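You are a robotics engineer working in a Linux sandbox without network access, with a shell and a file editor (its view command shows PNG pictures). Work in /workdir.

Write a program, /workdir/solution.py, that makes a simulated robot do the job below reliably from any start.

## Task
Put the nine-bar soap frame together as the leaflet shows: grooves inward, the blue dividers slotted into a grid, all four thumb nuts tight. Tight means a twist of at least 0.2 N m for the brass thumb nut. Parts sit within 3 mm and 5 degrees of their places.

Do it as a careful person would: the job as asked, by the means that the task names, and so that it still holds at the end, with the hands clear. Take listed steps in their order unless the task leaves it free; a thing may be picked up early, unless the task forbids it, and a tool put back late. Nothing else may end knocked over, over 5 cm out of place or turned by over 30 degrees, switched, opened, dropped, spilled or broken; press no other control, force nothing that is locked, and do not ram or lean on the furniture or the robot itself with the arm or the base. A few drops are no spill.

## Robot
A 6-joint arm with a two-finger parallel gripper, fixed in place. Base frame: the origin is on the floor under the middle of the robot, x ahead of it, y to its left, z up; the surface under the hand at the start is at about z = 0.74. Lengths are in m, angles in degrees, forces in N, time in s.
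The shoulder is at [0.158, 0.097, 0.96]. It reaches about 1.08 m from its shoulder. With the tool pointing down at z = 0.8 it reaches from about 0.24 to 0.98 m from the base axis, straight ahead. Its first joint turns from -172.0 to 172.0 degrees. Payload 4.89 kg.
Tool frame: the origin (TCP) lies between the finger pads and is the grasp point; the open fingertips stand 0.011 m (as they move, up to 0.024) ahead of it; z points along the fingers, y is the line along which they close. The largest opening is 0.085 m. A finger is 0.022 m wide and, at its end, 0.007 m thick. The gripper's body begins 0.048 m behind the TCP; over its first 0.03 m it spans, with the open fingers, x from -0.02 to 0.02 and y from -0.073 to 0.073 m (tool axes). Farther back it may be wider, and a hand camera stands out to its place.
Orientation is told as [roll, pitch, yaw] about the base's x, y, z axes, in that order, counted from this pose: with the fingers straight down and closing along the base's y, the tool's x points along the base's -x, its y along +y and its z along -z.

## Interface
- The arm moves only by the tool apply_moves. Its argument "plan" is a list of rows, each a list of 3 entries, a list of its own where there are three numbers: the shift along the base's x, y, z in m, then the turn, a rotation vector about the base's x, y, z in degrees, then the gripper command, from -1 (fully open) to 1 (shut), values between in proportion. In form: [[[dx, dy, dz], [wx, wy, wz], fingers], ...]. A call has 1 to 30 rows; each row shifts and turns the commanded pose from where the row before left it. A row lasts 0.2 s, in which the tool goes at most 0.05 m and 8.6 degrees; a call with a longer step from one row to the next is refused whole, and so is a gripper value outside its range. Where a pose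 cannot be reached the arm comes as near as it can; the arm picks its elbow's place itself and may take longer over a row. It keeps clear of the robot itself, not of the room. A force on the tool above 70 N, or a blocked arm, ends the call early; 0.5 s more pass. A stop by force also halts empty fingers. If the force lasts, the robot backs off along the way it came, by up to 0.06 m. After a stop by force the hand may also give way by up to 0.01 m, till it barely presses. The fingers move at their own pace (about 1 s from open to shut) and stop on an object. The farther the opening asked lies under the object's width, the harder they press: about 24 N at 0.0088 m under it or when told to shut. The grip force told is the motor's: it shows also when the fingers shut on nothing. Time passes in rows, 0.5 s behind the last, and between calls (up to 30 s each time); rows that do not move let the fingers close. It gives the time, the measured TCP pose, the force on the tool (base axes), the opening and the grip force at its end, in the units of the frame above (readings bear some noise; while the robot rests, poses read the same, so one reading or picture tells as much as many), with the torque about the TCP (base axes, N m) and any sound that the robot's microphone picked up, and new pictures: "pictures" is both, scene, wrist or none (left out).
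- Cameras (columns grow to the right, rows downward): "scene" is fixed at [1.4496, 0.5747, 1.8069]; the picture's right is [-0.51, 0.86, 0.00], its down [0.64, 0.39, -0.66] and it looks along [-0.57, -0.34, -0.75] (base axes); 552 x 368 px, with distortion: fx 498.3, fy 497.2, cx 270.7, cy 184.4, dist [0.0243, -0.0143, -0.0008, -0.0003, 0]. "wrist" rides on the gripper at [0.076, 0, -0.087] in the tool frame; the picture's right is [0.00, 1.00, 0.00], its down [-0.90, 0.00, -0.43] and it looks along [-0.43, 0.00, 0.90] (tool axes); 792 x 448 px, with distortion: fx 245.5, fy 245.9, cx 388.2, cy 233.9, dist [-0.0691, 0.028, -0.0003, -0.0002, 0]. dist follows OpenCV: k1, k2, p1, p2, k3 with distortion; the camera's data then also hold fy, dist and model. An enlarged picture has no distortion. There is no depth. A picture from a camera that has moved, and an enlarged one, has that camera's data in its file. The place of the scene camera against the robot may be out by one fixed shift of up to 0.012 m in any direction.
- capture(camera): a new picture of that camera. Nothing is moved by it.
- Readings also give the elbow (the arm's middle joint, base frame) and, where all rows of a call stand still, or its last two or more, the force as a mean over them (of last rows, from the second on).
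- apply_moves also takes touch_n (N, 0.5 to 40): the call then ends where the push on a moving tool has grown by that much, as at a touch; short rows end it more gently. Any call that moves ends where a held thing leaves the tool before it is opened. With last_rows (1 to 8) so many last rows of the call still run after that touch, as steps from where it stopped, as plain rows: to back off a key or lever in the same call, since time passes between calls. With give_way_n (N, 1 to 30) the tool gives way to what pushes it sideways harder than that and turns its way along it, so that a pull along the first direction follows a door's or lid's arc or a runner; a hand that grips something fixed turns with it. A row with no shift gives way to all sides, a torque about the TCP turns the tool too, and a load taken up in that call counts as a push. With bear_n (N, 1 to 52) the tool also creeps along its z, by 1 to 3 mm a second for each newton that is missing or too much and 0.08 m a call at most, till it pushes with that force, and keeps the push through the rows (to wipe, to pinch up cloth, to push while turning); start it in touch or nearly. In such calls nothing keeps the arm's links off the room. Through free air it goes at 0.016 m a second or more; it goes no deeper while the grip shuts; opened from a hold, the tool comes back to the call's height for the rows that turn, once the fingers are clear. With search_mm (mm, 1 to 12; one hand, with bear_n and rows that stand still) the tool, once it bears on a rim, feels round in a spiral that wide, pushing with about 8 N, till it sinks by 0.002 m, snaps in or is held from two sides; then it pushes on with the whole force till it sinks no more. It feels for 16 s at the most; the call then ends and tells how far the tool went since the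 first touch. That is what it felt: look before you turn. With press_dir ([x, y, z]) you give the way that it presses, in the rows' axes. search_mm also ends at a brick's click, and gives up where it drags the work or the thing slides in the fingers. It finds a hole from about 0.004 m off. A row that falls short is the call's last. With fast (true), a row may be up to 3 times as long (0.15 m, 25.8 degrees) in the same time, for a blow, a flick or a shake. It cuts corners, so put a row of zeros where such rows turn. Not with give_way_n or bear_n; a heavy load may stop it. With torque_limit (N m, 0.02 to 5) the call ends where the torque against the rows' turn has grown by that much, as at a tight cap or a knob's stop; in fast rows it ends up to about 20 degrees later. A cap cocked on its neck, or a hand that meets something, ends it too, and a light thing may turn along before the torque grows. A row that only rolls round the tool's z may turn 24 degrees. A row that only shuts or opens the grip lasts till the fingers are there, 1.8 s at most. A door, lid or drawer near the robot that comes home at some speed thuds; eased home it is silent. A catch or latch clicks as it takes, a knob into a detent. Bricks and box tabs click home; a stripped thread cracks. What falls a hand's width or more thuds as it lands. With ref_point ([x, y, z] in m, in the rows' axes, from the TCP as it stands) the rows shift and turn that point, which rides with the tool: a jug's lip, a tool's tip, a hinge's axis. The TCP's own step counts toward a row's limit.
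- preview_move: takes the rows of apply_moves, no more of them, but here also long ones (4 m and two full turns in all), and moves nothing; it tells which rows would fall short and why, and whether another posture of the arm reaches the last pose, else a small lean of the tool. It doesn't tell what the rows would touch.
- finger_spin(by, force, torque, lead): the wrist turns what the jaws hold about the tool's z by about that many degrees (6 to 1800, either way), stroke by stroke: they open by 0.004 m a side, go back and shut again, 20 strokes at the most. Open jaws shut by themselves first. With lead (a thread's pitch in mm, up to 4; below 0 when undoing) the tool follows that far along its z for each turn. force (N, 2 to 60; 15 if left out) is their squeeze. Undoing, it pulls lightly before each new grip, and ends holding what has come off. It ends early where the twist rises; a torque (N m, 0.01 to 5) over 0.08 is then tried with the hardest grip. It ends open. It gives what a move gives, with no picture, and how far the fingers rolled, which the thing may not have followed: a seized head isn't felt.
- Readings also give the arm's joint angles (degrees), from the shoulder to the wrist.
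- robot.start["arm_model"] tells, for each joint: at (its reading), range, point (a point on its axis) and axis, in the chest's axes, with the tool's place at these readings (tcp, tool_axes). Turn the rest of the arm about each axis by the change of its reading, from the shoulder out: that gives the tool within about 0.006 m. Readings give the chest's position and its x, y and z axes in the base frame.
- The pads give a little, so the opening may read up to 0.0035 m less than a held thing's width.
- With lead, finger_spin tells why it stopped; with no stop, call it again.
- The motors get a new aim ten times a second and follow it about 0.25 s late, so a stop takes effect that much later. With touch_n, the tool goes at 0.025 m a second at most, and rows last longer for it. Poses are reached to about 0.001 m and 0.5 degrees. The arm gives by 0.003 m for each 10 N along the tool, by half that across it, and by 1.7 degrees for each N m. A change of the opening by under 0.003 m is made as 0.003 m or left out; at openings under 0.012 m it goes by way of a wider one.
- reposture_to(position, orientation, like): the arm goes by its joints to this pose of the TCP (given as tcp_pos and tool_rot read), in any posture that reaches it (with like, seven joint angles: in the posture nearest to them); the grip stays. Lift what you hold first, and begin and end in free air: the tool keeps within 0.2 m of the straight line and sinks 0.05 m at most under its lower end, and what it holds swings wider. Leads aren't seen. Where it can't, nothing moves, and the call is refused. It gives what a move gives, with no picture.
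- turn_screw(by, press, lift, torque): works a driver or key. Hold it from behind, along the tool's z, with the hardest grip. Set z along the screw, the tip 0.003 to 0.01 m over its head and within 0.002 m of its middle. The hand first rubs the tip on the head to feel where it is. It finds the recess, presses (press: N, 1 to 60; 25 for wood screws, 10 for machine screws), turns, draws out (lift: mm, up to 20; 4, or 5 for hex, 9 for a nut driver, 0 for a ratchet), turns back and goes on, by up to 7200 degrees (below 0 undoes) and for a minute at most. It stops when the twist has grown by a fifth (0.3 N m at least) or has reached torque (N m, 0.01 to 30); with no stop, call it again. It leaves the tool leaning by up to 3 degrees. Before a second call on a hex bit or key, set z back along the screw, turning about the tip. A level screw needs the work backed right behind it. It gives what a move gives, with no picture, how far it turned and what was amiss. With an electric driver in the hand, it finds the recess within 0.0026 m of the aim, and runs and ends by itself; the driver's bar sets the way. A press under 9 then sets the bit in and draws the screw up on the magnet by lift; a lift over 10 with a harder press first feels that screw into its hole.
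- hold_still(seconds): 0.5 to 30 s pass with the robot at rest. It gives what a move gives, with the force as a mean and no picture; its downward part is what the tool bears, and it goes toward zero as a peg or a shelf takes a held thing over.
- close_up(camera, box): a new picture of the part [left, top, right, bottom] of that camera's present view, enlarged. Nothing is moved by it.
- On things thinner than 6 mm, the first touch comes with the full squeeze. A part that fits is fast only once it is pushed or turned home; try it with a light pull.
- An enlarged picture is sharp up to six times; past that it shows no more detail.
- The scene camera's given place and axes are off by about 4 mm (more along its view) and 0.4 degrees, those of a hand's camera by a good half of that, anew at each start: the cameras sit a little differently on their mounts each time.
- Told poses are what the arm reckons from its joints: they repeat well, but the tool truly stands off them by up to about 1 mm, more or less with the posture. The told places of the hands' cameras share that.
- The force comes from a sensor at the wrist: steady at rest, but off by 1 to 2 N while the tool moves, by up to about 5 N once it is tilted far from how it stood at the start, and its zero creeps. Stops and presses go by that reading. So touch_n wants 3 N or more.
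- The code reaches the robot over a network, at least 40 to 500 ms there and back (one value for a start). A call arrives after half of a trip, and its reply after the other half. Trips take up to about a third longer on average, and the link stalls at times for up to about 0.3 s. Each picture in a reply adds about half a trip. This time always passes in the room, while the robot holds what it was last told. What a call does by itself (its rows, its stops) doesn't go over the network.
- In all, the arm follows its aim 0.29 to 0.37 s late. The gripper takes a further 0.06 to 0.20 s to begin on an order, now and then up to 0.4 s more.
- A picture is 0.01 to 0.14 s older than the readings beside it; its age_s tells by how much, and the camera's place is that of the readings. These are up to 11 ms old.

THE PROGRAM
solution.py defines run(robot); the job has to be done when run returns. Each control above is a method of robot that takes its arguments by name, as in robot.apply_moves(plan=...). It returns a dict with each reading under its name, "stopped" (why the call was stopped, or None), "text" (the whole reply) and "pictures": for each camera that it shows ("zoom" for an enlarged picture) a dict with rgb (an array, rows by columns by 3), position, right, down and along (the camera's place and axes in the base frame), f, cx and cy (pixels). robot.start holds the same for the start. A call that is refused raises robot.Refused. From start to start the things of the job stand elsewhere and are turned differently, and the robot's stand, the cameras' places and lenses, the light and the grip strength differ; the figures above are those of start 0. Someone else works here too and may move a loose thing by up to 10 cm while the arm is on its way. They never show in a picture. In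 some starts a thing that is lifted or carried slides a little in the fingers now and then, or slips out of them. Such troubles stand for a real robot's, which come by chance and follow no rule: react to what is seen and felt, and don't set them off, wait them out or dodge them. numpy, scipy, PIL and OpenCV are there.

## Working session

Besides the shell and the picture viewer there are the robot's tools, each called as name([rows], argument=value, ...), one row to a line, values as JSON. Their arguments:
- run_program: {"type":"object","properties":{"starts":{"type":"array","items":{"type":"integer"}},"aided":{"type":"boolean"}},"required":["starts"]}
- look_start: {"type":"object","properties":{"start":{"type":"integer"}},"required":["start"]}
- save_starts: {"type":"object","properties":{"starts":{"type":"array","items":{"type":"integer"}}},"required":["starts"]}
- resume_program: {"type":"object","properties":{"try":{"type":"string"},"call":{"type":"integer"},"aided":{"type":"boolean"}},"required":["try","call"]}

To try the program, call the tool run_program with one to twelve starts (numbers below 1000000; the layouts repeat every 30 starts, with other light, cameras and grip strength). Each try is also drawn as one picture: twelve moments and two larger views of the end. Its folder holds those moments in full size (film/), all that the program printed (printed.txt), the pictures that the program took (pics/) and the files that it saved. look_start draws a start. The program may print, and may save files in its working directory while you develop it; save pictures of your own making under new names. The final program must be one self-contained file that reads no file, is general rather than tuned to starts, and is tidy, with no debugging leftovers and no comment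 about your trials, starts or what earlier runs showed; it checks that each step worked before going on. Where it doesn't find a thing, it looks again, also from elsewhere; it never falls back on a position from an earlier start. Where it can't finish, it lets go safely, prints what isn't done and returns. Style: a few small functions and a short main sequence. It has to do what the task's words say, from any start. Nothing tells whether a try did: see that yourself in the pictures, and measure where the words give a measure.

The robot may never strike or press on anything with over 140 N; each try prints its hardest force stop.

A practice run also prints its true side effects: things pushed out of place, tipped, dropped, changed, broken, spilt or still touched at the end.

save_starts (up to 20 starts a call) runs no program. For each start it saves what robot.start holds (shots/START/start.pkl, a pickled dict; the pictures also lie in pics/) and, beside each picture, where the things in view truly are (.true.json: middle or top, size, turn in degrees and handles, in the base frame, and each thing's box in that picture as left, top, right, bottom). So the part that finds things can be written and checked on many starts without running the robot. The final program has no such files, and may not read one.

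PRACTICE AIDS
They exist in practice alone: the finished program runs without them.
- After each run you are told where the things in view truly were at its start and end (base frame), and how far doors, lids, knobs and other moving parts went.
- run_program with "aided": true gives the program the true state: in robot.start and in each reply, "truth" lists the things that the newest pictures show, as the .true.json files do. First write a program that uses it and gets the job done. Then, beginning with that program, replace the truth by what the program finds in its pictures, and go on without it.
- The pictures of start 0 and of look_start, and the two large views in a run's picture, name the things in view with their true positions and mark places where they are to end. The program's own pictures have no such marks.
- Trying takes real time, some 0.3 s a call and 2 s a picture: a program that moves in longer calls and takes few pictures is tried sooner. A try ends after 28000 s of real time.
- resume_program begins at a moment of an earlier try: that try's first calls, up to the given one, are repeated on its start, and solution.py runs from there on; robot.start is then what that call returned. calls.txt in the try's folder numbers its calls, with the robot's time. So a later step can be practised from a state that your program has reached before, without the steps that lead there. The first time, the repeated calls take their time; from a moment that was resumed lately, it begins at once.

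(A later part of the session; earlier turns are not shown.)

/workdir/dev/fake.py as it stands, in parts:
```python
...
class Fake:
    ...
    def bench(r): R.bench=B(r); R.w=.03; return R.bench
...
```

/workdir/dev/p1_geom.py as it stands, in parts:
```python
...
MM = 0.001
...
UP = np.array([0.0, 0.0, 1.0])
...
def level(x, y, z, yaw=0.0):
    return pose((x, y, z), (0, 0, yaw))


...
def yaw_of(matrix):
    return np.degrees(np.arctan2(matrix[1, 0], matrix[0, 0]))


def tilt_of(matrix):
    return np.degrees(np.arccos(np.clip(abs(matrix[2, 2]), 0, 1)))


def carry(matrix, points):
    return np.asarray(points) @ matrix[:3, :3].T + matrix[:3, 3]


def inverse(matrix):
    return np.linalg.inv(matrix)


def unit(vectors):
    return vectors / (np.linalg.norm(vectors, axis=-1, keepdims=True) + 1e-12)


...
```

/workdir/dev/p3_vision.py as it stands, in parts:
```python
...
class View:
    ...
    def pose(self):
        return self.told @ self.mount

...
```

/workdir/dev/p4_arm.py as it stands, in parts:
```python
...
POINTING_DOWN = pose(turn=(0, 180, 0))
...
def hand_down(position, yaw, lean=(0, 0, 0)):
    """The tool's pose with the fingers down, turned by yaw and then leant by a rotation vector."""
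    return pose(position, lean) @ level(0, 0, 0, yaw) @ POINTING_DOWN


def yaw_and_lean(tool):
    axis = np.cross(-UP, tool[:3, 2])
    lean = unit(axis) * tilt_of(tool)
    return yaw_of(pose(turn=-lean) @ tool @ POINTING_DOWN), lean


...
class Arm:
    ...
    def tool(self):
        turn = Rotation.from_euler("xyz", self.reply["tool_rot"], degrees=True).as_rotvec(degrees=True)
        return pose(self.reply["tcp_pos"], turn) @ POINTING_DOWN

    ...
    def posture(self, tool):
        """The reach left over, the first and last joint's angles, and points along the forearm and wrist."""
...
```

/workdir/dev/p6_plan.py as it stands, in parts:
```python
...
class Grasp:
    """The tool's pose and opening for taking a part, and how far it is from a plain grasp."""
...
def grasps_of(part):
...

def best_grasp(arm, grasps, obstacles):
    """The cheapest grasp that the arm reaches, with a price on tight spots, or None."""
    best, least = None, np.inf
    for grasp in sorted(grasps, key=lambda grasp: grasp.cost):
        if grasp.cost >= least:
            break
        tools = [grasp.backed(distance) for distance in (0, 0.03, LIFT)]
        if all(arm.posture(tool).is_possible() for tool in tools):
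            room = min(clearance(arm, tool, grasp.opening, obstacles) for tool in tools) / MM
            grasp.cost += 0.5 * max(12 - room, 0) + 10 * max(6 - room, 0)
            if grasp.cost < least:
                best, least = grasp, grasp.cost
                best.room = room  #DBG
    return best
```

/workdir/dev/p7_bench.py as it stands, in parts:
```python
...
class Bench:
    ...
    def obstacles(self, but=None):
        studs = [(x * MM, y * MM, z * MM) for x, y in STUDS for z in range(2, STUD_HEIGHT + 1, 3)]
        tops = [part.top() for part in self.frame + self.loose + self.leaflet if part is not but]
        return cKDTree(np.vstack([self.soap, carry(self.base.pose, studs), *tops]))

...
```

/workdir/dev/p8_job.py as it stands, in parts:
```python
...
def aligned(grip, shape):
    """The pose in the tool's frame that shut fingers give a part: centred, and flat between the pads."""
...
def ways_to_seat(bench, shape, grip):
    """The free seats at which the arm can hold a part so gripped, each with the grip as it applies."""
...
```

```bash
cd /workdir/dev; cat p8_job.py; cat x_log.py; cat fake.py; cat build.py
```

```text
# ---------------------------------------------------------------- taking a part

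def descend(arm, distance, step, touch, sway=0.0):
    """Lowers the tool till it has gone this far or touches, circling by sway. Returns how far it went."""
    start = arm.tool[2, 3]
    first = arm.tool  #DBG
    drops = np.linspace(0, max(distance, 0), int(max(distance, 0) / step) + 2)[1:]
    poses = [moved(arm.aim, (sway * np.cos(k), sway * np.sin(k), -drop)) for k, drop in enumerate(drops)]
    stopped = arm.follow(poses + 2 * [moved(arm.aim, -drops[-1] * UP)], touch_n=touch)
    note('  descend %.1f of %.1f' % ((start - arm.tool[2, 3]) / MM, distance / MM), arm.reply['stopped'] and arm.reply['stopped'][:18], arm.reply['ft_force'], arm.reply['wrist_torque'], change_of(inverse(first) @ arm.tool))  #DBG
    return start - arm.tool[2, 3]


def holds(arm, part):
    return -4 < arm.width / MM - part.shape.size[1] < 2.5 and arm.width > 1 * MM


def measure_grip(bench):
    """Fits the held part to the hand's picture. Returns how far it had turned in the fingers, in degrees.

    The camera lies in the plane of a held divider, and so cannot tell its slant.
    """
    arm, part = bench.arm, bench.held
    if not holds(arm, part):
        raise Trouble(f"the {part.shape.name} is no longer in the hand")
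    before, top = part.grip, carry(part.grip, Part(part.shape, np.eye(4)).corners(0, (0, -15)))
    view = bench.eye.look(carry(arm.tool, np.maximum(top, (-0.02, -1, -1))))
    tool, best = bench.eye.tool_in(view), 0.0
    for sink, slant in [(0, 0), *(product((0, 8), (0, -4, 4, -8, 8)) if part.shape in WALLS else [(6, 0)])]:
        trial = Part(part.shape, tool @ pose((0, 0, sink * MM), (0, slant, 0)) @ before)
        match = fit([view], [trial], (3, 1, 5, 0.3, 0.05 if part.shape in DIVIDERS else 3, 0.5), 4 * MM)
        if match > best:
            best, part.grip = match, inverse(tool) @ trial.pose
        if best > 0.8:
            break
    note('grip', round(best, 2), change_of(inverse(before) @ part.grip), 'now', place_of(part.grip) / MM, 'width %.1f' % (arm.width / MM))  #DBG
    return tilt_of(inverse(before) @ part.grip)


def aligned(grip, shape):
    """The pose in the tool's frame that shut fingers give a part: centred, and flat between the pads."""
    if shape is NUT:
        up = unit(grip[:3, 2] * (1, 0, 1))
        along = unit(np.cross((0, -1, 0), up))
    else:
        along = unit(grip[:3, 0] * (1, 0, 1))
        up = np.cross(along, (0, np.sign(grip[1, 1]), 0))
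    matrix = pose(place_of(grip) * (1, 0, 1))
    matrix[:3, :3] = np.column_stack([along, np.cross(up, along), up])
    return matrix


def ways_to_seat(bench, shape, grip):
    """The free seats at which the arm can hold a part so gripped, each with the grip as it applies."""
    turns = (0,) if shape in WALLS else (0, 180) if shape in DIVIDERS else range(0, 360, 15)
    ways = []
    for seat, turn in product(bench.free_seats(shape), turns):
        turned = grip @ level(0, 0, 0, turn)
        postures = [bench.arm.posture(moved(bench.base.pose @ seat, rise * UP) @ inverse(turned))
                    for rise in (0, (shape.entry + 20) * MM)]
        if all(posture.is_possible() for posture in postures):
            ways.append((abs(postures[0].roll), seat, turned))
    return [way[1:] for way in sorted(ways, key=lambda way: way[0])]


def plan(bench, part):
    grasps = grasps_of(part)
    for grasp in grasps:
        grip = aligned(inverse(grasp.tool) @ part.pose, part.shape)
        if grasp.cost < 12 and not ways_to_seat(bench, part.shape, grip):
            grasp.cost += 12
    return best_grasp(bench.arm, grasps, bench.obstacles(but=part))


def approach(bench, part, grasp):
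    """Brings the hand over a loose part and looks at it from there. Returns the grasp, made exact."""
    bench.arm.opening = grasp.opening
    bench.travel(grasp.backed(LIFT))
    before = part.pose
    match = best_way_round([bench.look(part.corners(15))], part, bench.boxes(but=part))
    note('approach', part.shape.name, grasp.choice, 'room %.0f cost %.0f' % (grasp.room, grasp.cost), round(match, 2), show(part.pose), change_of(inverse(before) @ part.pose)[[0, 1, 5]])  #DBG
    if match < MATCH:
        raise Trouble(f"the {part.shape.name} is no longer where it was seen")
    turn = wrapped(yaw_of(part.pose) - yaw_of(before), 180) * (part.shape is not NUT)
    motion = level(*place_of(part.pose), turn) @ pose(-place_of(before))
    return Grasp(motion @ grasp.tool, grasp.opening, grasp.cost)


def pick(bench, shape):
    """Grasps and lifts the loose part of this shape that is easiest to get at."""
    arm = bench.arm
    if not bench.waiting(shape):
        bench.take_stock(bench.overview())
    plans = [(grasp, part) for part in bench.waiting(shape) if (grasp := plan(bench, part))]
    if not plans:
        raise Trouble(f"no {shape.name} is to be seen within reach")
    grasp, part = min(plans, key=lambda plan: plan[0].cost)
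    grasp = approach(bench, part, grasp)
    arm.settle(grasp.backed(0.045), (0.6, 0.3, 1.0, 0.3, 0.3, 0.2))
    blocked = arm.move(arm.aim @ pose((0, 0, 0.045)), step=4 * MM, touch_n=6)
    if not blocked:
        arm.set_opening(0)
    note('  closed', blocked, arm.width, arm.reply['gripper_force'], arm.reply['ft_force'], arm.reply['wrist_torque'])  #DBG
    if blocked or not holds(arm, part):
        arm.set_opening(grasp.opening)
        arm.move(grasp.backed(LIFT))
        raise Trouble(f"the fingers did not get hold of the {shape.name}")
    part.home, part.grip = part.pose, aligned(inverse(arm.tool) @ part.pose, shape)
    bench.loose.remove(part)
    bench.held = part
    arm.move(moved(arm.aim, 0.02 * UP), grasp.backed(LIFT), step=0.01)
    note('  lifted', arm.width, arm.reply['stopped'], arm.reply['ft_force'], arm.reply['wrist_torque'])  #DBG
    measure_grip(bench)


def let_go(bench):
    arm, part = bench.arm, bench.held
    arm.set_opening((part.shape.size[1] + 11) * MM)
    arm.move(arm.aim @ pose((0, 0, -0.04)), step=0.01)
    bench.held = None


def set_down(bench, spots):
    """Stands the held part on the one of these spots that suits the arm best."""
    arm, part = bench.arm, bench.held
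    tools = [spot @ inverse(part.grip) for spot in spots]
    choices = [Grasp(tool, (part.shape.size[1] + 11) * MM, 0.01 * abs(arm.posture(tool).roll)) for tool in tools]
    if not (choice := best_grasp(arm, choices, bench.obstacles())):
        raise Trouble(f"there is no room to set the {part.shape.name} down")
    bench.travel(moved(choice.tool, 0.015 * UP))
    descend(arm, 0.03, 1 * MM, 5)
    if not holds(arm, part):
        raise Trouble(f"the {part.shape.name} is no longer in the hand")
    part.pose = choice.tool @ part.grip
    let_go(bench)
    bench.loose.append(part)


def spots_on_base(bench, shape):
    return [bench.base.pose @ level(0, 0, shape.size[2] * MM, yaw) for yaw in (20, -20, 160, -160)]


# ---------------------------------------------------------------- fitting a part

def level_in_hand(bench):
    """Presses the held divider on top of a wall, which sets it square in the fingers."""
    arm, part = bench.arm, bench.held
    height = part.shape.size[2] * MM
    spots = [wall.pose @ level(0, -2 * MM, height, yaw) for wall in bench.fitted for yaw in (0, 180)
             if wall.shape in WALLS and wall.shape.size[0] > part.shape.size[0]]
    spot = max(spots, key=lambda spot: arm.posture(moved(spot, 0.07 * UP) @ inverse(part.grip)).ease())
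    bench.travel(moved(spot, 0.07 * UP) @ inverse(part.grip))
    descend(arm, 0.085, 1.5 * MM, 7)
    part.grip = inverse(arm.tool) @ spot
    note('levelled', place_of(part.grip) / MM)  #DBG
    measure_grip(bench)


def hover(bench, seat, height):
    """Holds the part exactly this high over its seat."""
    arm, part = bench.arm, bench.held
    bench.travel(moved(bench.seat_pose(part.shape, seat), (height + 0.01) * UP) @ inverse(part.grip))
    measure_grip(bench)
    if not bench.refit_frame([bench.look(bench.frame_points())]):
        raise Trouble("the frame is no longer where it was seen")
    arm.settle(moved(bench.seat_pose(part.shape, seat), height * UP) @ inverse(part.grip))


def lower_wall(bench, seat, sway):
    """Lowers the held wall into its seat, unless it catches at the entry. Tells whether it went in."""
    arm, depth = bench.arm, (bench.held.shape.entry + 5) * MM
    hover(bench, seat, depth)
    gone = descend(arm, 11 * MM, 0.5 * MM if sway else 1 * MM, 8 if sway else 4, sway)
    if gone < 9 * MM or measure_grip(bench) > 1.5:
        return False
    gone += descend(arm, depth - gone - 5 * MM, 2.5 * MM, 8)
    gone += descend(arm, depth - gone + 2 * MM, 1 * MM, 5)
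    if gone < depth - 2 * MM:
        arm.press(10)
    return True


def lower_divider(bench, seat, sway):
    """Lowers the held divider into its seat. One that catches turns in the fingers and stops short."""
    arm, depth = bench.arm, (bench.held.shape.entry + 10) * MM
    if sway:
        level_in_hand(bench)
    hover(bench, seat, depth)
    gone = descend(arm, depth - 40 * MM, 0.7 * MM if sway else 1.5 * MM, 8, sway)
    gone += descend(arm, depth - gone - 10 * MM, 2.5 * MM, 8)
    gone += descend(arm, depth - gone + 4 * MM, 1 * MM, 6)
    return gone > depth - 9 * MM


def lower_nut(bench, seat, sway):
    """Lowers the held nut over its stud, onto the start of the thread. Tells whether it got there."""
    depth = (NUT.entry + 5 - THREAD) * MM
    hover(bench, seat, depth + THREAD * MM)
    return descend(bench.arm, depth + 2 * MM, 0.5 * MM if sway else 1 * MM, 5, sway) > depth - 2.5 * MM


def insert(bench, seat):
    """Lowers the held part into its seat; where it catches, it is lifted and felt in, circling ever wider."""
    arm, part = bench.arm, bench.held
    lower = lower_wall if part.shape in WALLS else lower_divider if part.shape in DIVIDERS else lower_nut
    for sway in (0, 1.0, 1.5, 2.0):
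        if lower(bench, seat, sway * MM) and holds(arm, part):
            part.pose = bench.seat_pose(part.shape, seat)
            return
        arm.rise_to(TRAVEL_Z + 0.03, step=0.005)
    raise Trouble(f"the {part.shape.name} does not go into its place")


def draw_within_reach(bench):
    """Slides the frame nearer, by the end wall in the hand, if the arm could not stand over all the studs."""
    arm = bench.arm
    over_studs = [hand_down(carry(bench.base.pose @ seat, 0.045 * UP), 0) for seat in NUT.seats]
    shortfall = 10 * MM - min(arm.posture(tool).slack for tool in over_studs)
    if shortfall > 0:
        along, start = bench.base.pose[:3, 0], place_of(arm.tool)
        arm.move(moved(arm.aim, along * np.sign(along @ (arm.shoulder - start)) * (1.1 * shortfall + 3 * MM)), step=2 * MM)
        note('dragged', shortfall, place_of(arm.tool) - start, arm.reply['ft_force'], arm.reply['stopped'])  #DBG
        motion = pose((place_of(arm.tool) - start) * (1, 1, 0))
        bench.shift_frame(motion)
        bench.held.pose = motion @ bench.held.pose


def screw_down(bench, nut):
    """Runs a nut that stands on its stud down the thread, till it is tight."""
    arm, top = bench.arm, place_of(nut.pose)
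    yaw = arm.posture(hand_down(top, 0)).swing + 75
    arm.opening = 0.04
    bench.travel(hand_down(top + 0.04 * UP, yaw))
    for height in (18, 15, 14, 14, 14):
        arm.settle(hand_down(top + height * MM * UP, yaw), (0.4, 0.4, 1.0, 0.3, 0.3, 5))
        if arm.spin(1800, TIGHT):
            arm.spin(60, TIGHT + 0.1)
            arm.move(moved(arm.aim, 0.04 * UP), step=0.01)
            return
    raise Trouble("a thumb nut does not get tight")


def is_plain(part):
    """Tells whether a held wall is gripped square and near its middle."""
    x, _, z = place_of(part.grip) / MM
    return abs(x) < 20 and -16 < z < 0 and tilt_of(part.grip) < 4


def install(bench, shape):
    """Takes a part and fits it. A wall that is awkwardly held is first stood on the base and taken anew."""
    for _ in range(4):
        if not bench.held:
            pick(bench, shape)
        part = bench.held
        ways = ways_to_seat(bench, shape, part.grip)
        if ways and (shape not in WALLS or is_plain(part)):
            break
        set_down(bench, spots_on_base(bench, shape) if shape in WALLS else [part.home])
    else:
        raise Trouble(f"no good grip on the {shape.name}")
    seat, part.grip = ways[0]
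    insert(bench, seat)
    if shape is END_WALL:
        draw_within_reach(bench)
    let_go(bench)
    part.seat = seat
    bench.fitted.append(part)
    if shape is NUT:
        screw_down(bench, part)


# ---------------------------------------------------------------- checking the work

def sits_home(bench, part, views):
    """Tells whether the views show a fitted part down in its seat."""
    seen = Part(part.shape, part.pose)
    match = fit(views, [seen], ANY_WAY, 4 * MM, bench.boxes(but=part))
    ends = carry(inverse(bench.base.pose @ part.seat) @ seen.pose, [(side * part.shape.size[0] * MM / 2, 0, 0) for side in (-1, 1)])
    note('check', part.shape.name, round(match, 2), change_of(inverse(bench.base.pose @ part.seat) @ seen.pose), ends[:, 2] / MM)  #DBG
    return match > MATCH and ends[:, 2].max() < 2 * MM


def press_home(bench, part):
    """Presses on both ends of a fitted wall or divider. Returns how high over its seat each was felt."""
    arm, heights = bench.arm, []
    arm.opening = 0
    for side in (-1, 1):
        spot = carry(bench.base.pose @ part.seat, (side * 0.36 * part.shape.size[0] * MM, 0, 0))
        swing = arm.posture(hand_down(spot, 0)).swing
        tool = hand_down(spot + fingertip(0) * MM * UP, swing + wrapped(yaw_of(part.pose) + 90 - swing, 180))
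        bench.travel(moved(tool, 0.05 * UP))
        descend(arm, 0.06, 2 * MM, 15)
        heights.append(arm.tool[2, 3] - tool[2, 3])
    note('pressed', part.shape.name, np.array(heights) / MM)  #DBG
    return np.array(heights)


def inspect(bench):
    """Looks at the frame from both sides, and sets right what does not sit home."""
    bench.arm.opening = 0
    views = bench.looks_from([(0.05, 0.03, 90), (-0.05, -0.03, -90)], 0.96, bench.frame_points())
    bench.find_frame(views)
    for part in [part for part in bench.fitted if not sits_home(bench, part, views)]:
        if part.shape is NUT:
            screw_down(bench, part)
            continue
        heights = press_home(bench, part)
        if heights.max() < -5 * MM:
            bench.fitted.remove(part)
        if np.abs(heights).max() > 2.5 * MM:
            raise Trouble(f"a {part.shape.name} does not sit in its place")


def start_afresh(bench):
    """After a trouble: looks anew where the frame and the loose parts stand."""
    if bench.held and not holds(bench.arm, bench.held):
        bench.held = None
    views = bench.overview()
    bench.find_frame(views)
    bench.take_stock(views)


def complete(bench, shape):
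    """One step of the leaflet: fits all parts of this shape and checks them."""
    for attempt in range(6):
        try:
            if attempt:
                start_afresh(bench)
            while bench.free_seats(shape):
                install(bench, shape)
            return inspect(bench)
        except Trouble as trouble:
            print("Trouble:", trouble)
            note('TROUBLE', trouble)  #DBG
    raise Trouble(f"the {shape.name}s are not all in place")


def withdraw(bench):
    """Puts down what the hand still holds, and takes the hand up and out of the way."""
    part = bench.held
    if part and holds(bench.arm, part):
        try:
            set_down(bench, spots_on_base(bench, part.shape) if part.shape in WALLS else [part.home])
        except Trouble as trouble:
            print("Trouble:", trouble)
    bench.arm.rise_to(1.0)


def run(robot):
    bench = Bench(robot)
    steps = list(KIT)
    try:
        bench.survey()
        while steps:
            complete(bench, steps[0])
            del steps[0]
        print("The frame is together, and all four thumb nuts are tight.")
    except (Trouble, robot.Refused) as trouble:
        print(f"Stopped: {trouble}. Not done: the", ", ".join(f"{shape.name}s" for shape in steps))
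    withdraw(bench)
import time as _time
np.set_printoptions(precision=2, suppress=True, linewidth=200, legacy='1.25')
_log = open('log.txt', 'w'); _calls = open('replies.txt', 'w'); _n = [0]
def note(*a): print('[%d]' % _n[0], *a, file=_log, flush=True)
def show(T): return '%s yaw %.2f' % (np.round(place_of(T) * 1000, 1), yaw_of(T))
class _Logged:
    def __init__(self, robot):
        self._r = robot; self.start = robot.start; self.Refused = robot.Refused; self._last = robot.start; self._known = []; self._truth(robot.start, True)
    def _truth(self, r, quiet=False):
        th = r.get('truth')
        if not th: return
        th = th if isinstance(th, list) else th['things']; l = self._last
        R = Rotation.from_euler('xyz', l['tool_rot'], degrees=True).as_matrix() @ np.diag([-1, 1, -1])
        for t in th:
            c = np.array(t['centre']); rel = (c - l['tcp_pos']) @ R * 1000
            if l['gripper_force'] > 5 and l['grip_width'] > .001 and np.linalg.norm(rel) < 70 and abs(rel[1]) < 4 and 'base' not in t['name']:
                note('  TRUE held', t['name'], 'top', np.round(rel - (0, 0, t['size'][2] * 500), 0), 'tilt', t['tilt'], 'tool', l['tool_rot'], 'z', t['foot_top_z'])
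            elif not any(k[0] == t['name'] and np.linalg.norm(k[1] - c) < .003 for k in self._known):
                self._known.append((t['name'], c))
                if not quiet: note('  TRUE new', t['name'], t['centre'], t['yaw'], 'tilt', t['tilt'], t['foot_top_z'])
    def __getattr__(self, name):
        def call(**k):
            r = getattr(self._r, name)(**k); _n[0] += 1
            print('[%d]' % _n[0], name, {a: b for a, b in k.items() if a != 'plan'}, len(k.get('plan', ())), 'cpu %.0f' % _time.process_time(), r['text'].replace('\n', ' | '), file=_calls, flush=True)
            if 'tcp_pos' in r: self._last = r
            if r.get('stopped') and 'as much as was asked' not in r['stopped'] and name != 'finger_spin': note('STOP', r['stopped'][:160], r.get('tcp_pos'), r.get('grip_width'))
            if 'sound' in r['text'].lower() or 'thud' in r['text']: note('SOUND', [x for x in r['text'].split('\n') if 'sound' in x.lower() or 'thud' in x])
            self._truth(r)
            return r
        return call
_run = run
def run(robot): _run(_Logged(robot))
import sys; sys.path.insert(0,'..')
import lib; from lib import *; from truthlib import *
from multiprocessing import Pool
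NAMES={'long wall':LONG_WALL,'end wall':END_WALL,'long divider strip':LONG_DIVIDER,'short divider strip':SHORT_DIVIDER,'brass thumb nut':NUT,'frame base':BASE}
LEAF={1:(.759,-.294,173),4:(.789,-.287,173),6:(.788,-.346,-179),7:(.829,-.302,-176),9:(.884,-.478,180)}
class Fake:
    class Refused(Exception): pass
    def __init__(s,k):
        s.start=start(k); s.r=dict(s.start); s.T=Arm(s).tool; s.t=0; s.worst={}; s.bench=None; s.calls=0
    def reply(s,stopped=None,**k):
        s.calls+=1
        return dict(tcp_pos=place_of(s.T).copy(),tool_rot=Rotation.from_matrix((s.T@POINTING_DOWN)[:3,:3]).as_euler('xyz',degrees=True),grip_width=s.w,stopped=stopped,gripper_force=0,ft_force=0,wrist_torque=0,**k)
    def rec(s,key,v,tag):
        if v<s.worst.get(key,(9,))[0]: s.worst[key]=(v,tag)
    def apply_moves(s,plan,**o):
        assert 1<=len(plan)<=30
        b=s.bench; fn=[f.name for f in __import__('traceback').extract_stack()]; tag=[f for f in fn if f in('approach','pick','hover','set_down','inspect','screw_down','survey','press_home','level_in_hand','lower_wall','lower_divider','lower_nut','let_go','withdraw')][-1]
        for sh,tu,g in plan:
            assert np.linalg.norm(sh)<=.05 and np.linalg.norm(tu)<=8.6,(sh,tu)
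            s.T=moved(s.T,sh,tu); s.t+=.2
            s.w=.0425*(1-g)
            if g==1 and (b.held or tag=='pick'): s.w=(b.held.shape if b.held else s.shape).size[1]*MM
            p=b.arm.posture(s.T); s.rec('slack',p.slack,tag); s.rec('roll',(172-abs(p.roll))/1000,tag)
            pts=carry(s.T,hand_points(s.w))
            if s.leaf:
                s.rec('leaf',s.leaf.distance(pts).min(),tag); s.rec('leaflink',s.leaf.distance(p.links).min()-LINK_RADIUS,tag)
            if b.held:
                h=Part(b.held.shape,s.T@b.held.grip); hp=h.corners(0,(0,-h.shape.size[2])); hp=np.vstack([through([hp[i],hp[j]],.01) for i,j in((1,5),(3,7),(1,3),(5,7))])
                if s.leaf: s.rec('leafheld',s.leaf.distance(hp).min(),tag+' '+h.shape.name)
                for o_ in b.loose: s.rec('held-loose',o_.box().distance(hp).min(),tag+' '+h.shape.name)
                if 'travel' in fn:
                    for o_ in b.fitted: s.rec('held-fitted',o_.box().distance(hp).min(),tag+' '+h.shape.name)
            if 'travel' in fn:
                for o_ in b.loose+b.fitted: s.rec('hand',o_.box().distance(pts).min(),tag)
        s.t+=.9
        return s.reply()
    def finger_spin(s,**k): s.w=.039; return s.reply('rose to the torque asked',**{'fingers rolled':0,'strokes':0})
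    def capture(s,camera): return s.start
    def close_up(s,camera,box):
        assert box[2]>box[0] and box[3]>box[1] and min(box)>=0 and box[2]<=792 and box[3]<=448,box
        c=s.T@s.bench.eye.seat; s.t+=.3
        return {'pictures':{'zoom':dict(rgb=np.zeros((8,8,3)),position=c[:3,3],right=c[:3,0],down=c[:3,1],along=c[:3,2],f=300,cx=4,cy=4)}}
def job(k):
    th=things(k); R=Fake(k); out=[]
    def parts(shape): return [Part(shape,level(*t['centre'][:2],TABLE_Z+shape.rest*MM,t['yaw'])) for t in th if NAMES.get(t['name']) is shape]
    L=[(*t['centre'][:2],t['yaw']) for t in th if t['name']=='leaflet'] or ([LEAF[k]] if k in LEAF else [])
    face=pose(turn=(LEAFLET_SLOPE,0,0))@pose((0,LEAFLET.size[1]*MM/2,0))
    leaf=[Part(LEAFLET,level(x,y,TABLE_Z,yaw)@pose((0,-.0965,0))@face) for x,y,yaw in L]; R.leaf=leaf[0].box() if leaf else None
    lib.fit=lambda *a,**k:1.0; lib.mottle=lambda *a:0; lib.find_leaflet=lambda *a:leaf; lib.soap_points=lambda *a:np.zeros((0,3))
    lib.search=lambda views,shape,*a,**k:[(1,p) for p in parts(shape)]
    def note(*a):
        if a[0]=='approach': out.append('%s%s'%(a[1][0]+a[1].split()[1][0],'' if not any(a[2][1:]) or 'div' in a[1] and not a[2][3] else str(a[2][1:])+a[3]))
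        if a[0] in('dragged','TROUBLE'): out.append(str(a[:2]))
    lib.note=note; lib.print=lambda *a:None if 'together' in a[0] else out.append(' '.join(map(str,a))[:80])
    B=lib.Bench; pk=lib.pick
    def bench(r): R.bench=B(r); R.w=.03; return R.bench
    def pick(b,shape): R.shape=shape; pk(b,shape)
    lib.Bench=bench; lib.pick=pick
    try: lib.run(R)
    finally: lib.Bench=B; lib.pick=pk
    return '%d t=%.0f n=%d %s\n      %s'%(k,R.t,R.calls,' '.join(out),' '.join('%s %.0f(%s)'%(a,v/MM,t) for a,(v,t) in R.worst.items() if v<{'slack':.003,'roll':.002}.get(a,.008)))
if __name__=='__main__':
    for o in Pool(2).imap(job,[int(a) for a in sys.argv[1:]] or range(30)): print(o.rstrip(),flush=True)
import glob,sys,os
d=os.path.dirname(os.path.abspath(__file__))
src=''.join(open(f).read() for f in sorted(glob.glob(d+'/p[0-9]*.py'))).rstrip('\n')+'\n'
if len(sys.argv)==1: src=''.join(l for l in src.splitlines(True) if '#DBG' not in l)
for extra in sys.argv[1:]: src+='\n\n'+open(os.path.join(d,extra)).read()
compile(src,'solution.py','exec')
open(d+'/../solution.py','w').write(src); print(len(src.splitlines()),'lines')
```

```bash
cd /workdir/dev; python3 - <<'E'
import re
s=open('p4_arm.py').read()
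s=s.replace('''    """The tool's pose with the fingers down, turned by yaw and then leant by a rotation vector."""
    return pose(position, lean) @ level(0, 0, 0, yaw) @ POINTING_DOWN
''','''    """The tool's pose with the fingers down, leant by a rotation vector and then turned by yaw."""
    return level(*position, yaw) @ pose(turn=lean) @ POINTING_DOWN
''')
s=s.replace('''    axis = np.cross(-UP, tool[:3, 2])
    lean = unit(axis) * tilt_of(tool)
    return yaw_of(pose(turn=-lean) @ tool @ POINTING_DOWN), lean
''','''    lean = unit(np.cross(-UP, tool[:3, 2])) * tilt_of(tool)
    yaw = yaw_of(pose(turn=-lean) @ tool @ POINTING_DOWN)
    return yaw, carry(level(0, 0, 0, -yaw), lean)
''')
open('p4_arm.py','w').write(s)
s=open('fake.py').read()
s=s.replace("'let_go','withdraw')][-1]","'let_go','withdraw','start_afresh','complete')][-1]")
open('fake.py','w').write(s)
E
time python3 fake.py 1 6 3 9
```

```text
1 t=572 n=195 lw(0, -4, 0)room 48 cost 4 lw(45, -44, 6)room 6 cost 60 lw(0, 4, 0)room 16 cost 4 ew ew(-15, 0, 6)room 7 cost 10 ew ld ld sd sd tn tn tn tn(0, 0, 25)room 23 cost 18
6 t=630 n=218 lw(0, -8, 0)room 11 cost 8 lw(0, -20, 0)room 38 cost 20 lw(0, -12, 0)room 15 cost 12 lw(0, -12, 0)room 15 cost 12 lw(0, -12, 0)room 15 cost 12 Trouble: no good grip on the long wall ('TROUBLE', Trouble('no good grip on the long wall')) lw(0, 8, 0)room 46 cost 8 ew ew ld ld sd sd tn tn tn tn
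3 t=538 n=185 lw(0, -16, 0)room 41 cost 16 lw(0, 36, 0)room 20 cost 36 lw ew ew ld ld sd sd tn tn tn tn
9 t=541 n=186 lw(0, -20, 0)room 12 cost 20 lw(-45, 36, 0)room 9 cost 46 lw ew ('dragged', np.float64(0.03999617420600742)) ew ld ld sd sd tn tn tn tn
real	1m56.180s
user	3m46.040s
sys	0m0.184s
```

```bash
cd /workdir/dev; python3 - <<'E'
s=open('p6_plan.py').read()
s=s.replace('''def best_grasp(arm, grasps, obstacles):
    """The cheapest grasp that the arm reaches, with a price on tight spots, or None."""''','''def best_grasp(arm, grasps, obstacles, surcharge):
    """The cheapest grasp that the arm reaches, with its surcharge and a price on tight spots, or None."""''')
s=s.replace("grasp.cost += 0.5 * max(12 - room, 0)","grasp.cost += surcharge(grasp.tool) + 0.5 * max(12 - room, 0)")
open('p6_plan.py','w').write(s)
s=open('p8_job.py').read()
s=s.replace('''    grasps = grasps_of(part)
    for grasp in grasps:
        grip = aligned(inverse(grasp.tool) @ part.pose, part.shape)
        if grasp.cost < 12 and not ways_to_seat(bench, part.shape, grip):
            grasp.cost += 12
    return best_grasp(bench.arm, grasps, bench.obstacles(but=part))
''','''    """The best grasp for a loose part. One that the arm can't bring to a seat is second choice."""
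    def surcharge(tool):
        return 0 if ways_to_seat(bench, part.shape, aligned(inverse(tool) @ part.pose, part.shape)) else 12

    return best_grasp(bench.arm, grasps_of(part), bench.obstacles(but=part), surcharge)
''')
s=s.replace('''    """Stands the held part on the one of these spots that suits the arm best."""
    arm, part = bench.arm, bench.held
    tools = [spot @ inverse(part.grip) for spot in spots]
    choices = [Grasp(tool, (part.shape.size[1] + 11) * MM, 0.01 * abs(arm.posture(tool).roll)) for tool in tools]
    if not (choice := best_grasp(arm, choices, bench.obstacles())):
''','''    """Stands the held part on one of these spots, at best so that the hand can take it either way round."""
    arm, part = bench.arm, bench.held
    choices = [Grasp(spot @ inverse(part.grip), (part.shape.size[1] + 11) * MM, 0) for spot in spots]
    choice = best_grasp(arm, choices, bench.obstacles(), lambda tool: abs(abs(arm.posture(tool).roll) - 90) / 50)
    if not choice:
''')
open('p8_job.py','w').write(s)
E
python3 build.py x_log.py; (python3 fake.py 6 $(seq 7 29) > /tmp/fake.txt 2>&1 &); sleep 100; cat /tmp/fake.txt
```

```text
1334 lines
6 t=505 n=175 lw(0, -8, 0)room 11 cost 8 lw(0, 20, 0)room 38 cost 20 ew ew ld ld sd sd tn tn tn tn
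7 t=506 n=175 lw(0, 16, 0)room 41 cost 16 lw(0, -36, 0)room 19 cost 36 ew ew ld ld sd sd tn tn tn tn
8 t=511 n=176 lw lw(0, -8, 0)room 46 cost 8 ew ew(0, 8, 0)room 9 cost 10 ld ld sd sd tn tn tn tn
9 t=553 n=188 lw(0, -20, 0)room 12 cost 20 lw(45, -36, 0)room 9 cost 46 lw ew ('dragged', np.float64(0.03999617420600742)) ew ld ld sd sd tn tn tn tn
      slack -12(set_down)
10 t=526 n=178 lw lw ew ew(0, 20, 0)room 8 cost 22 ld ld sd sd tn tn tn tn
11 t=527 n=177 lw lw(0, -12, 0)room 44 cost 12 ew ew(-15, 32, 0)room 31 cost 35 ld ld sd sd tn tn tn tn
      slack 1(hover)
12 t=497 n=174 lw lw(0, 36, 0)room 20 cost 36 ew ew ld ld sd sd tn tn tn tn
13 t=503 n=174 lw lw ew ew ld ld sd sd tn tn tn tn
14 t=509 n=174 lw lw(0, 20, 0)room 38 cost 20 ew ew ld ld sd sd tn tn tn tn
15 t=504 n=174 lw(0, -8, 0)room 46 cost 8 lw(0, 32, 0)room 25 cost 32 ew ew(0, 8, 0)room 8 cost 10 ld ld sd sd tn tn tn tn
16 t=515 n=176 lw lw ew ew(0, -12, 0)room 7 cost 14 ld ld sd sd tn tn tn tn
17 t=527 n=177 lw lw ew ew(0, 8, 0)room 7 cost 11 ld ld sd sd tn tn tn tn
18 t=508 n=176 lw lw ew ew(15, 0, 0)room 13 cost 3 ld ld sd sd(0, 0, -6)room 119 cost 4 tn tn tn tn
19 t=534 n=180 lw lw ew ew ld ld sd sd tn tn tn tn
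20 t=510 n=176 lw lw(15, -12, 0)room 44 cost 15 ew ew ld ld sd sd tn tn tn tn
21 t=516 n=176 lw lw ew ew ld ld sd sd tn tn tn tn
22 t=508 n=174 lw lw(0, -4, 0)room 48 cost 4 ew ew ld ld sd sd tn tn tn tn
23 t=502 n=174 lw lw(0, -4, 0)room 48 cost 4 ew ew ld ld sd sd tn tn tn tn
24 t=514 n=175 lw lw(0, 8, 0)room 46 cost 8 ew ew(15, 0, 0)room 6 cost 6 ld ld sd sd tn tn tn tn
25 t=533 n=184 lw(0, -8, 0)room 46 cost 8 lw(0, 28, 0)room 30 cost 28 ew ew(0, 0, -6)room 49 cost 4 ew ld ld sd sd tn tn tn tn
26 t=514 n=176 lw lw(0, -24, 0)room 34 cost 24 ew ew(-15, 0, 0)room 11 cost 3 ld ld sd sd tn tn tn tn
27 t=518 n=176 lw(0, -4, 0)room 13 cost 4 lw(0, -24, 0)room 34 cost 24 ew ew ld ld sd sd tn tn tn tn(0, 0, 5)room 16 cost 4
28 t=525 n=177 lw lw ew ew ld ld sd sd tn tn tn tn
29 t=515 n=176 lw lw(0, 8, 0)room 46 cost 8 ew ew ld ld sd sd tn tn tn tn
```

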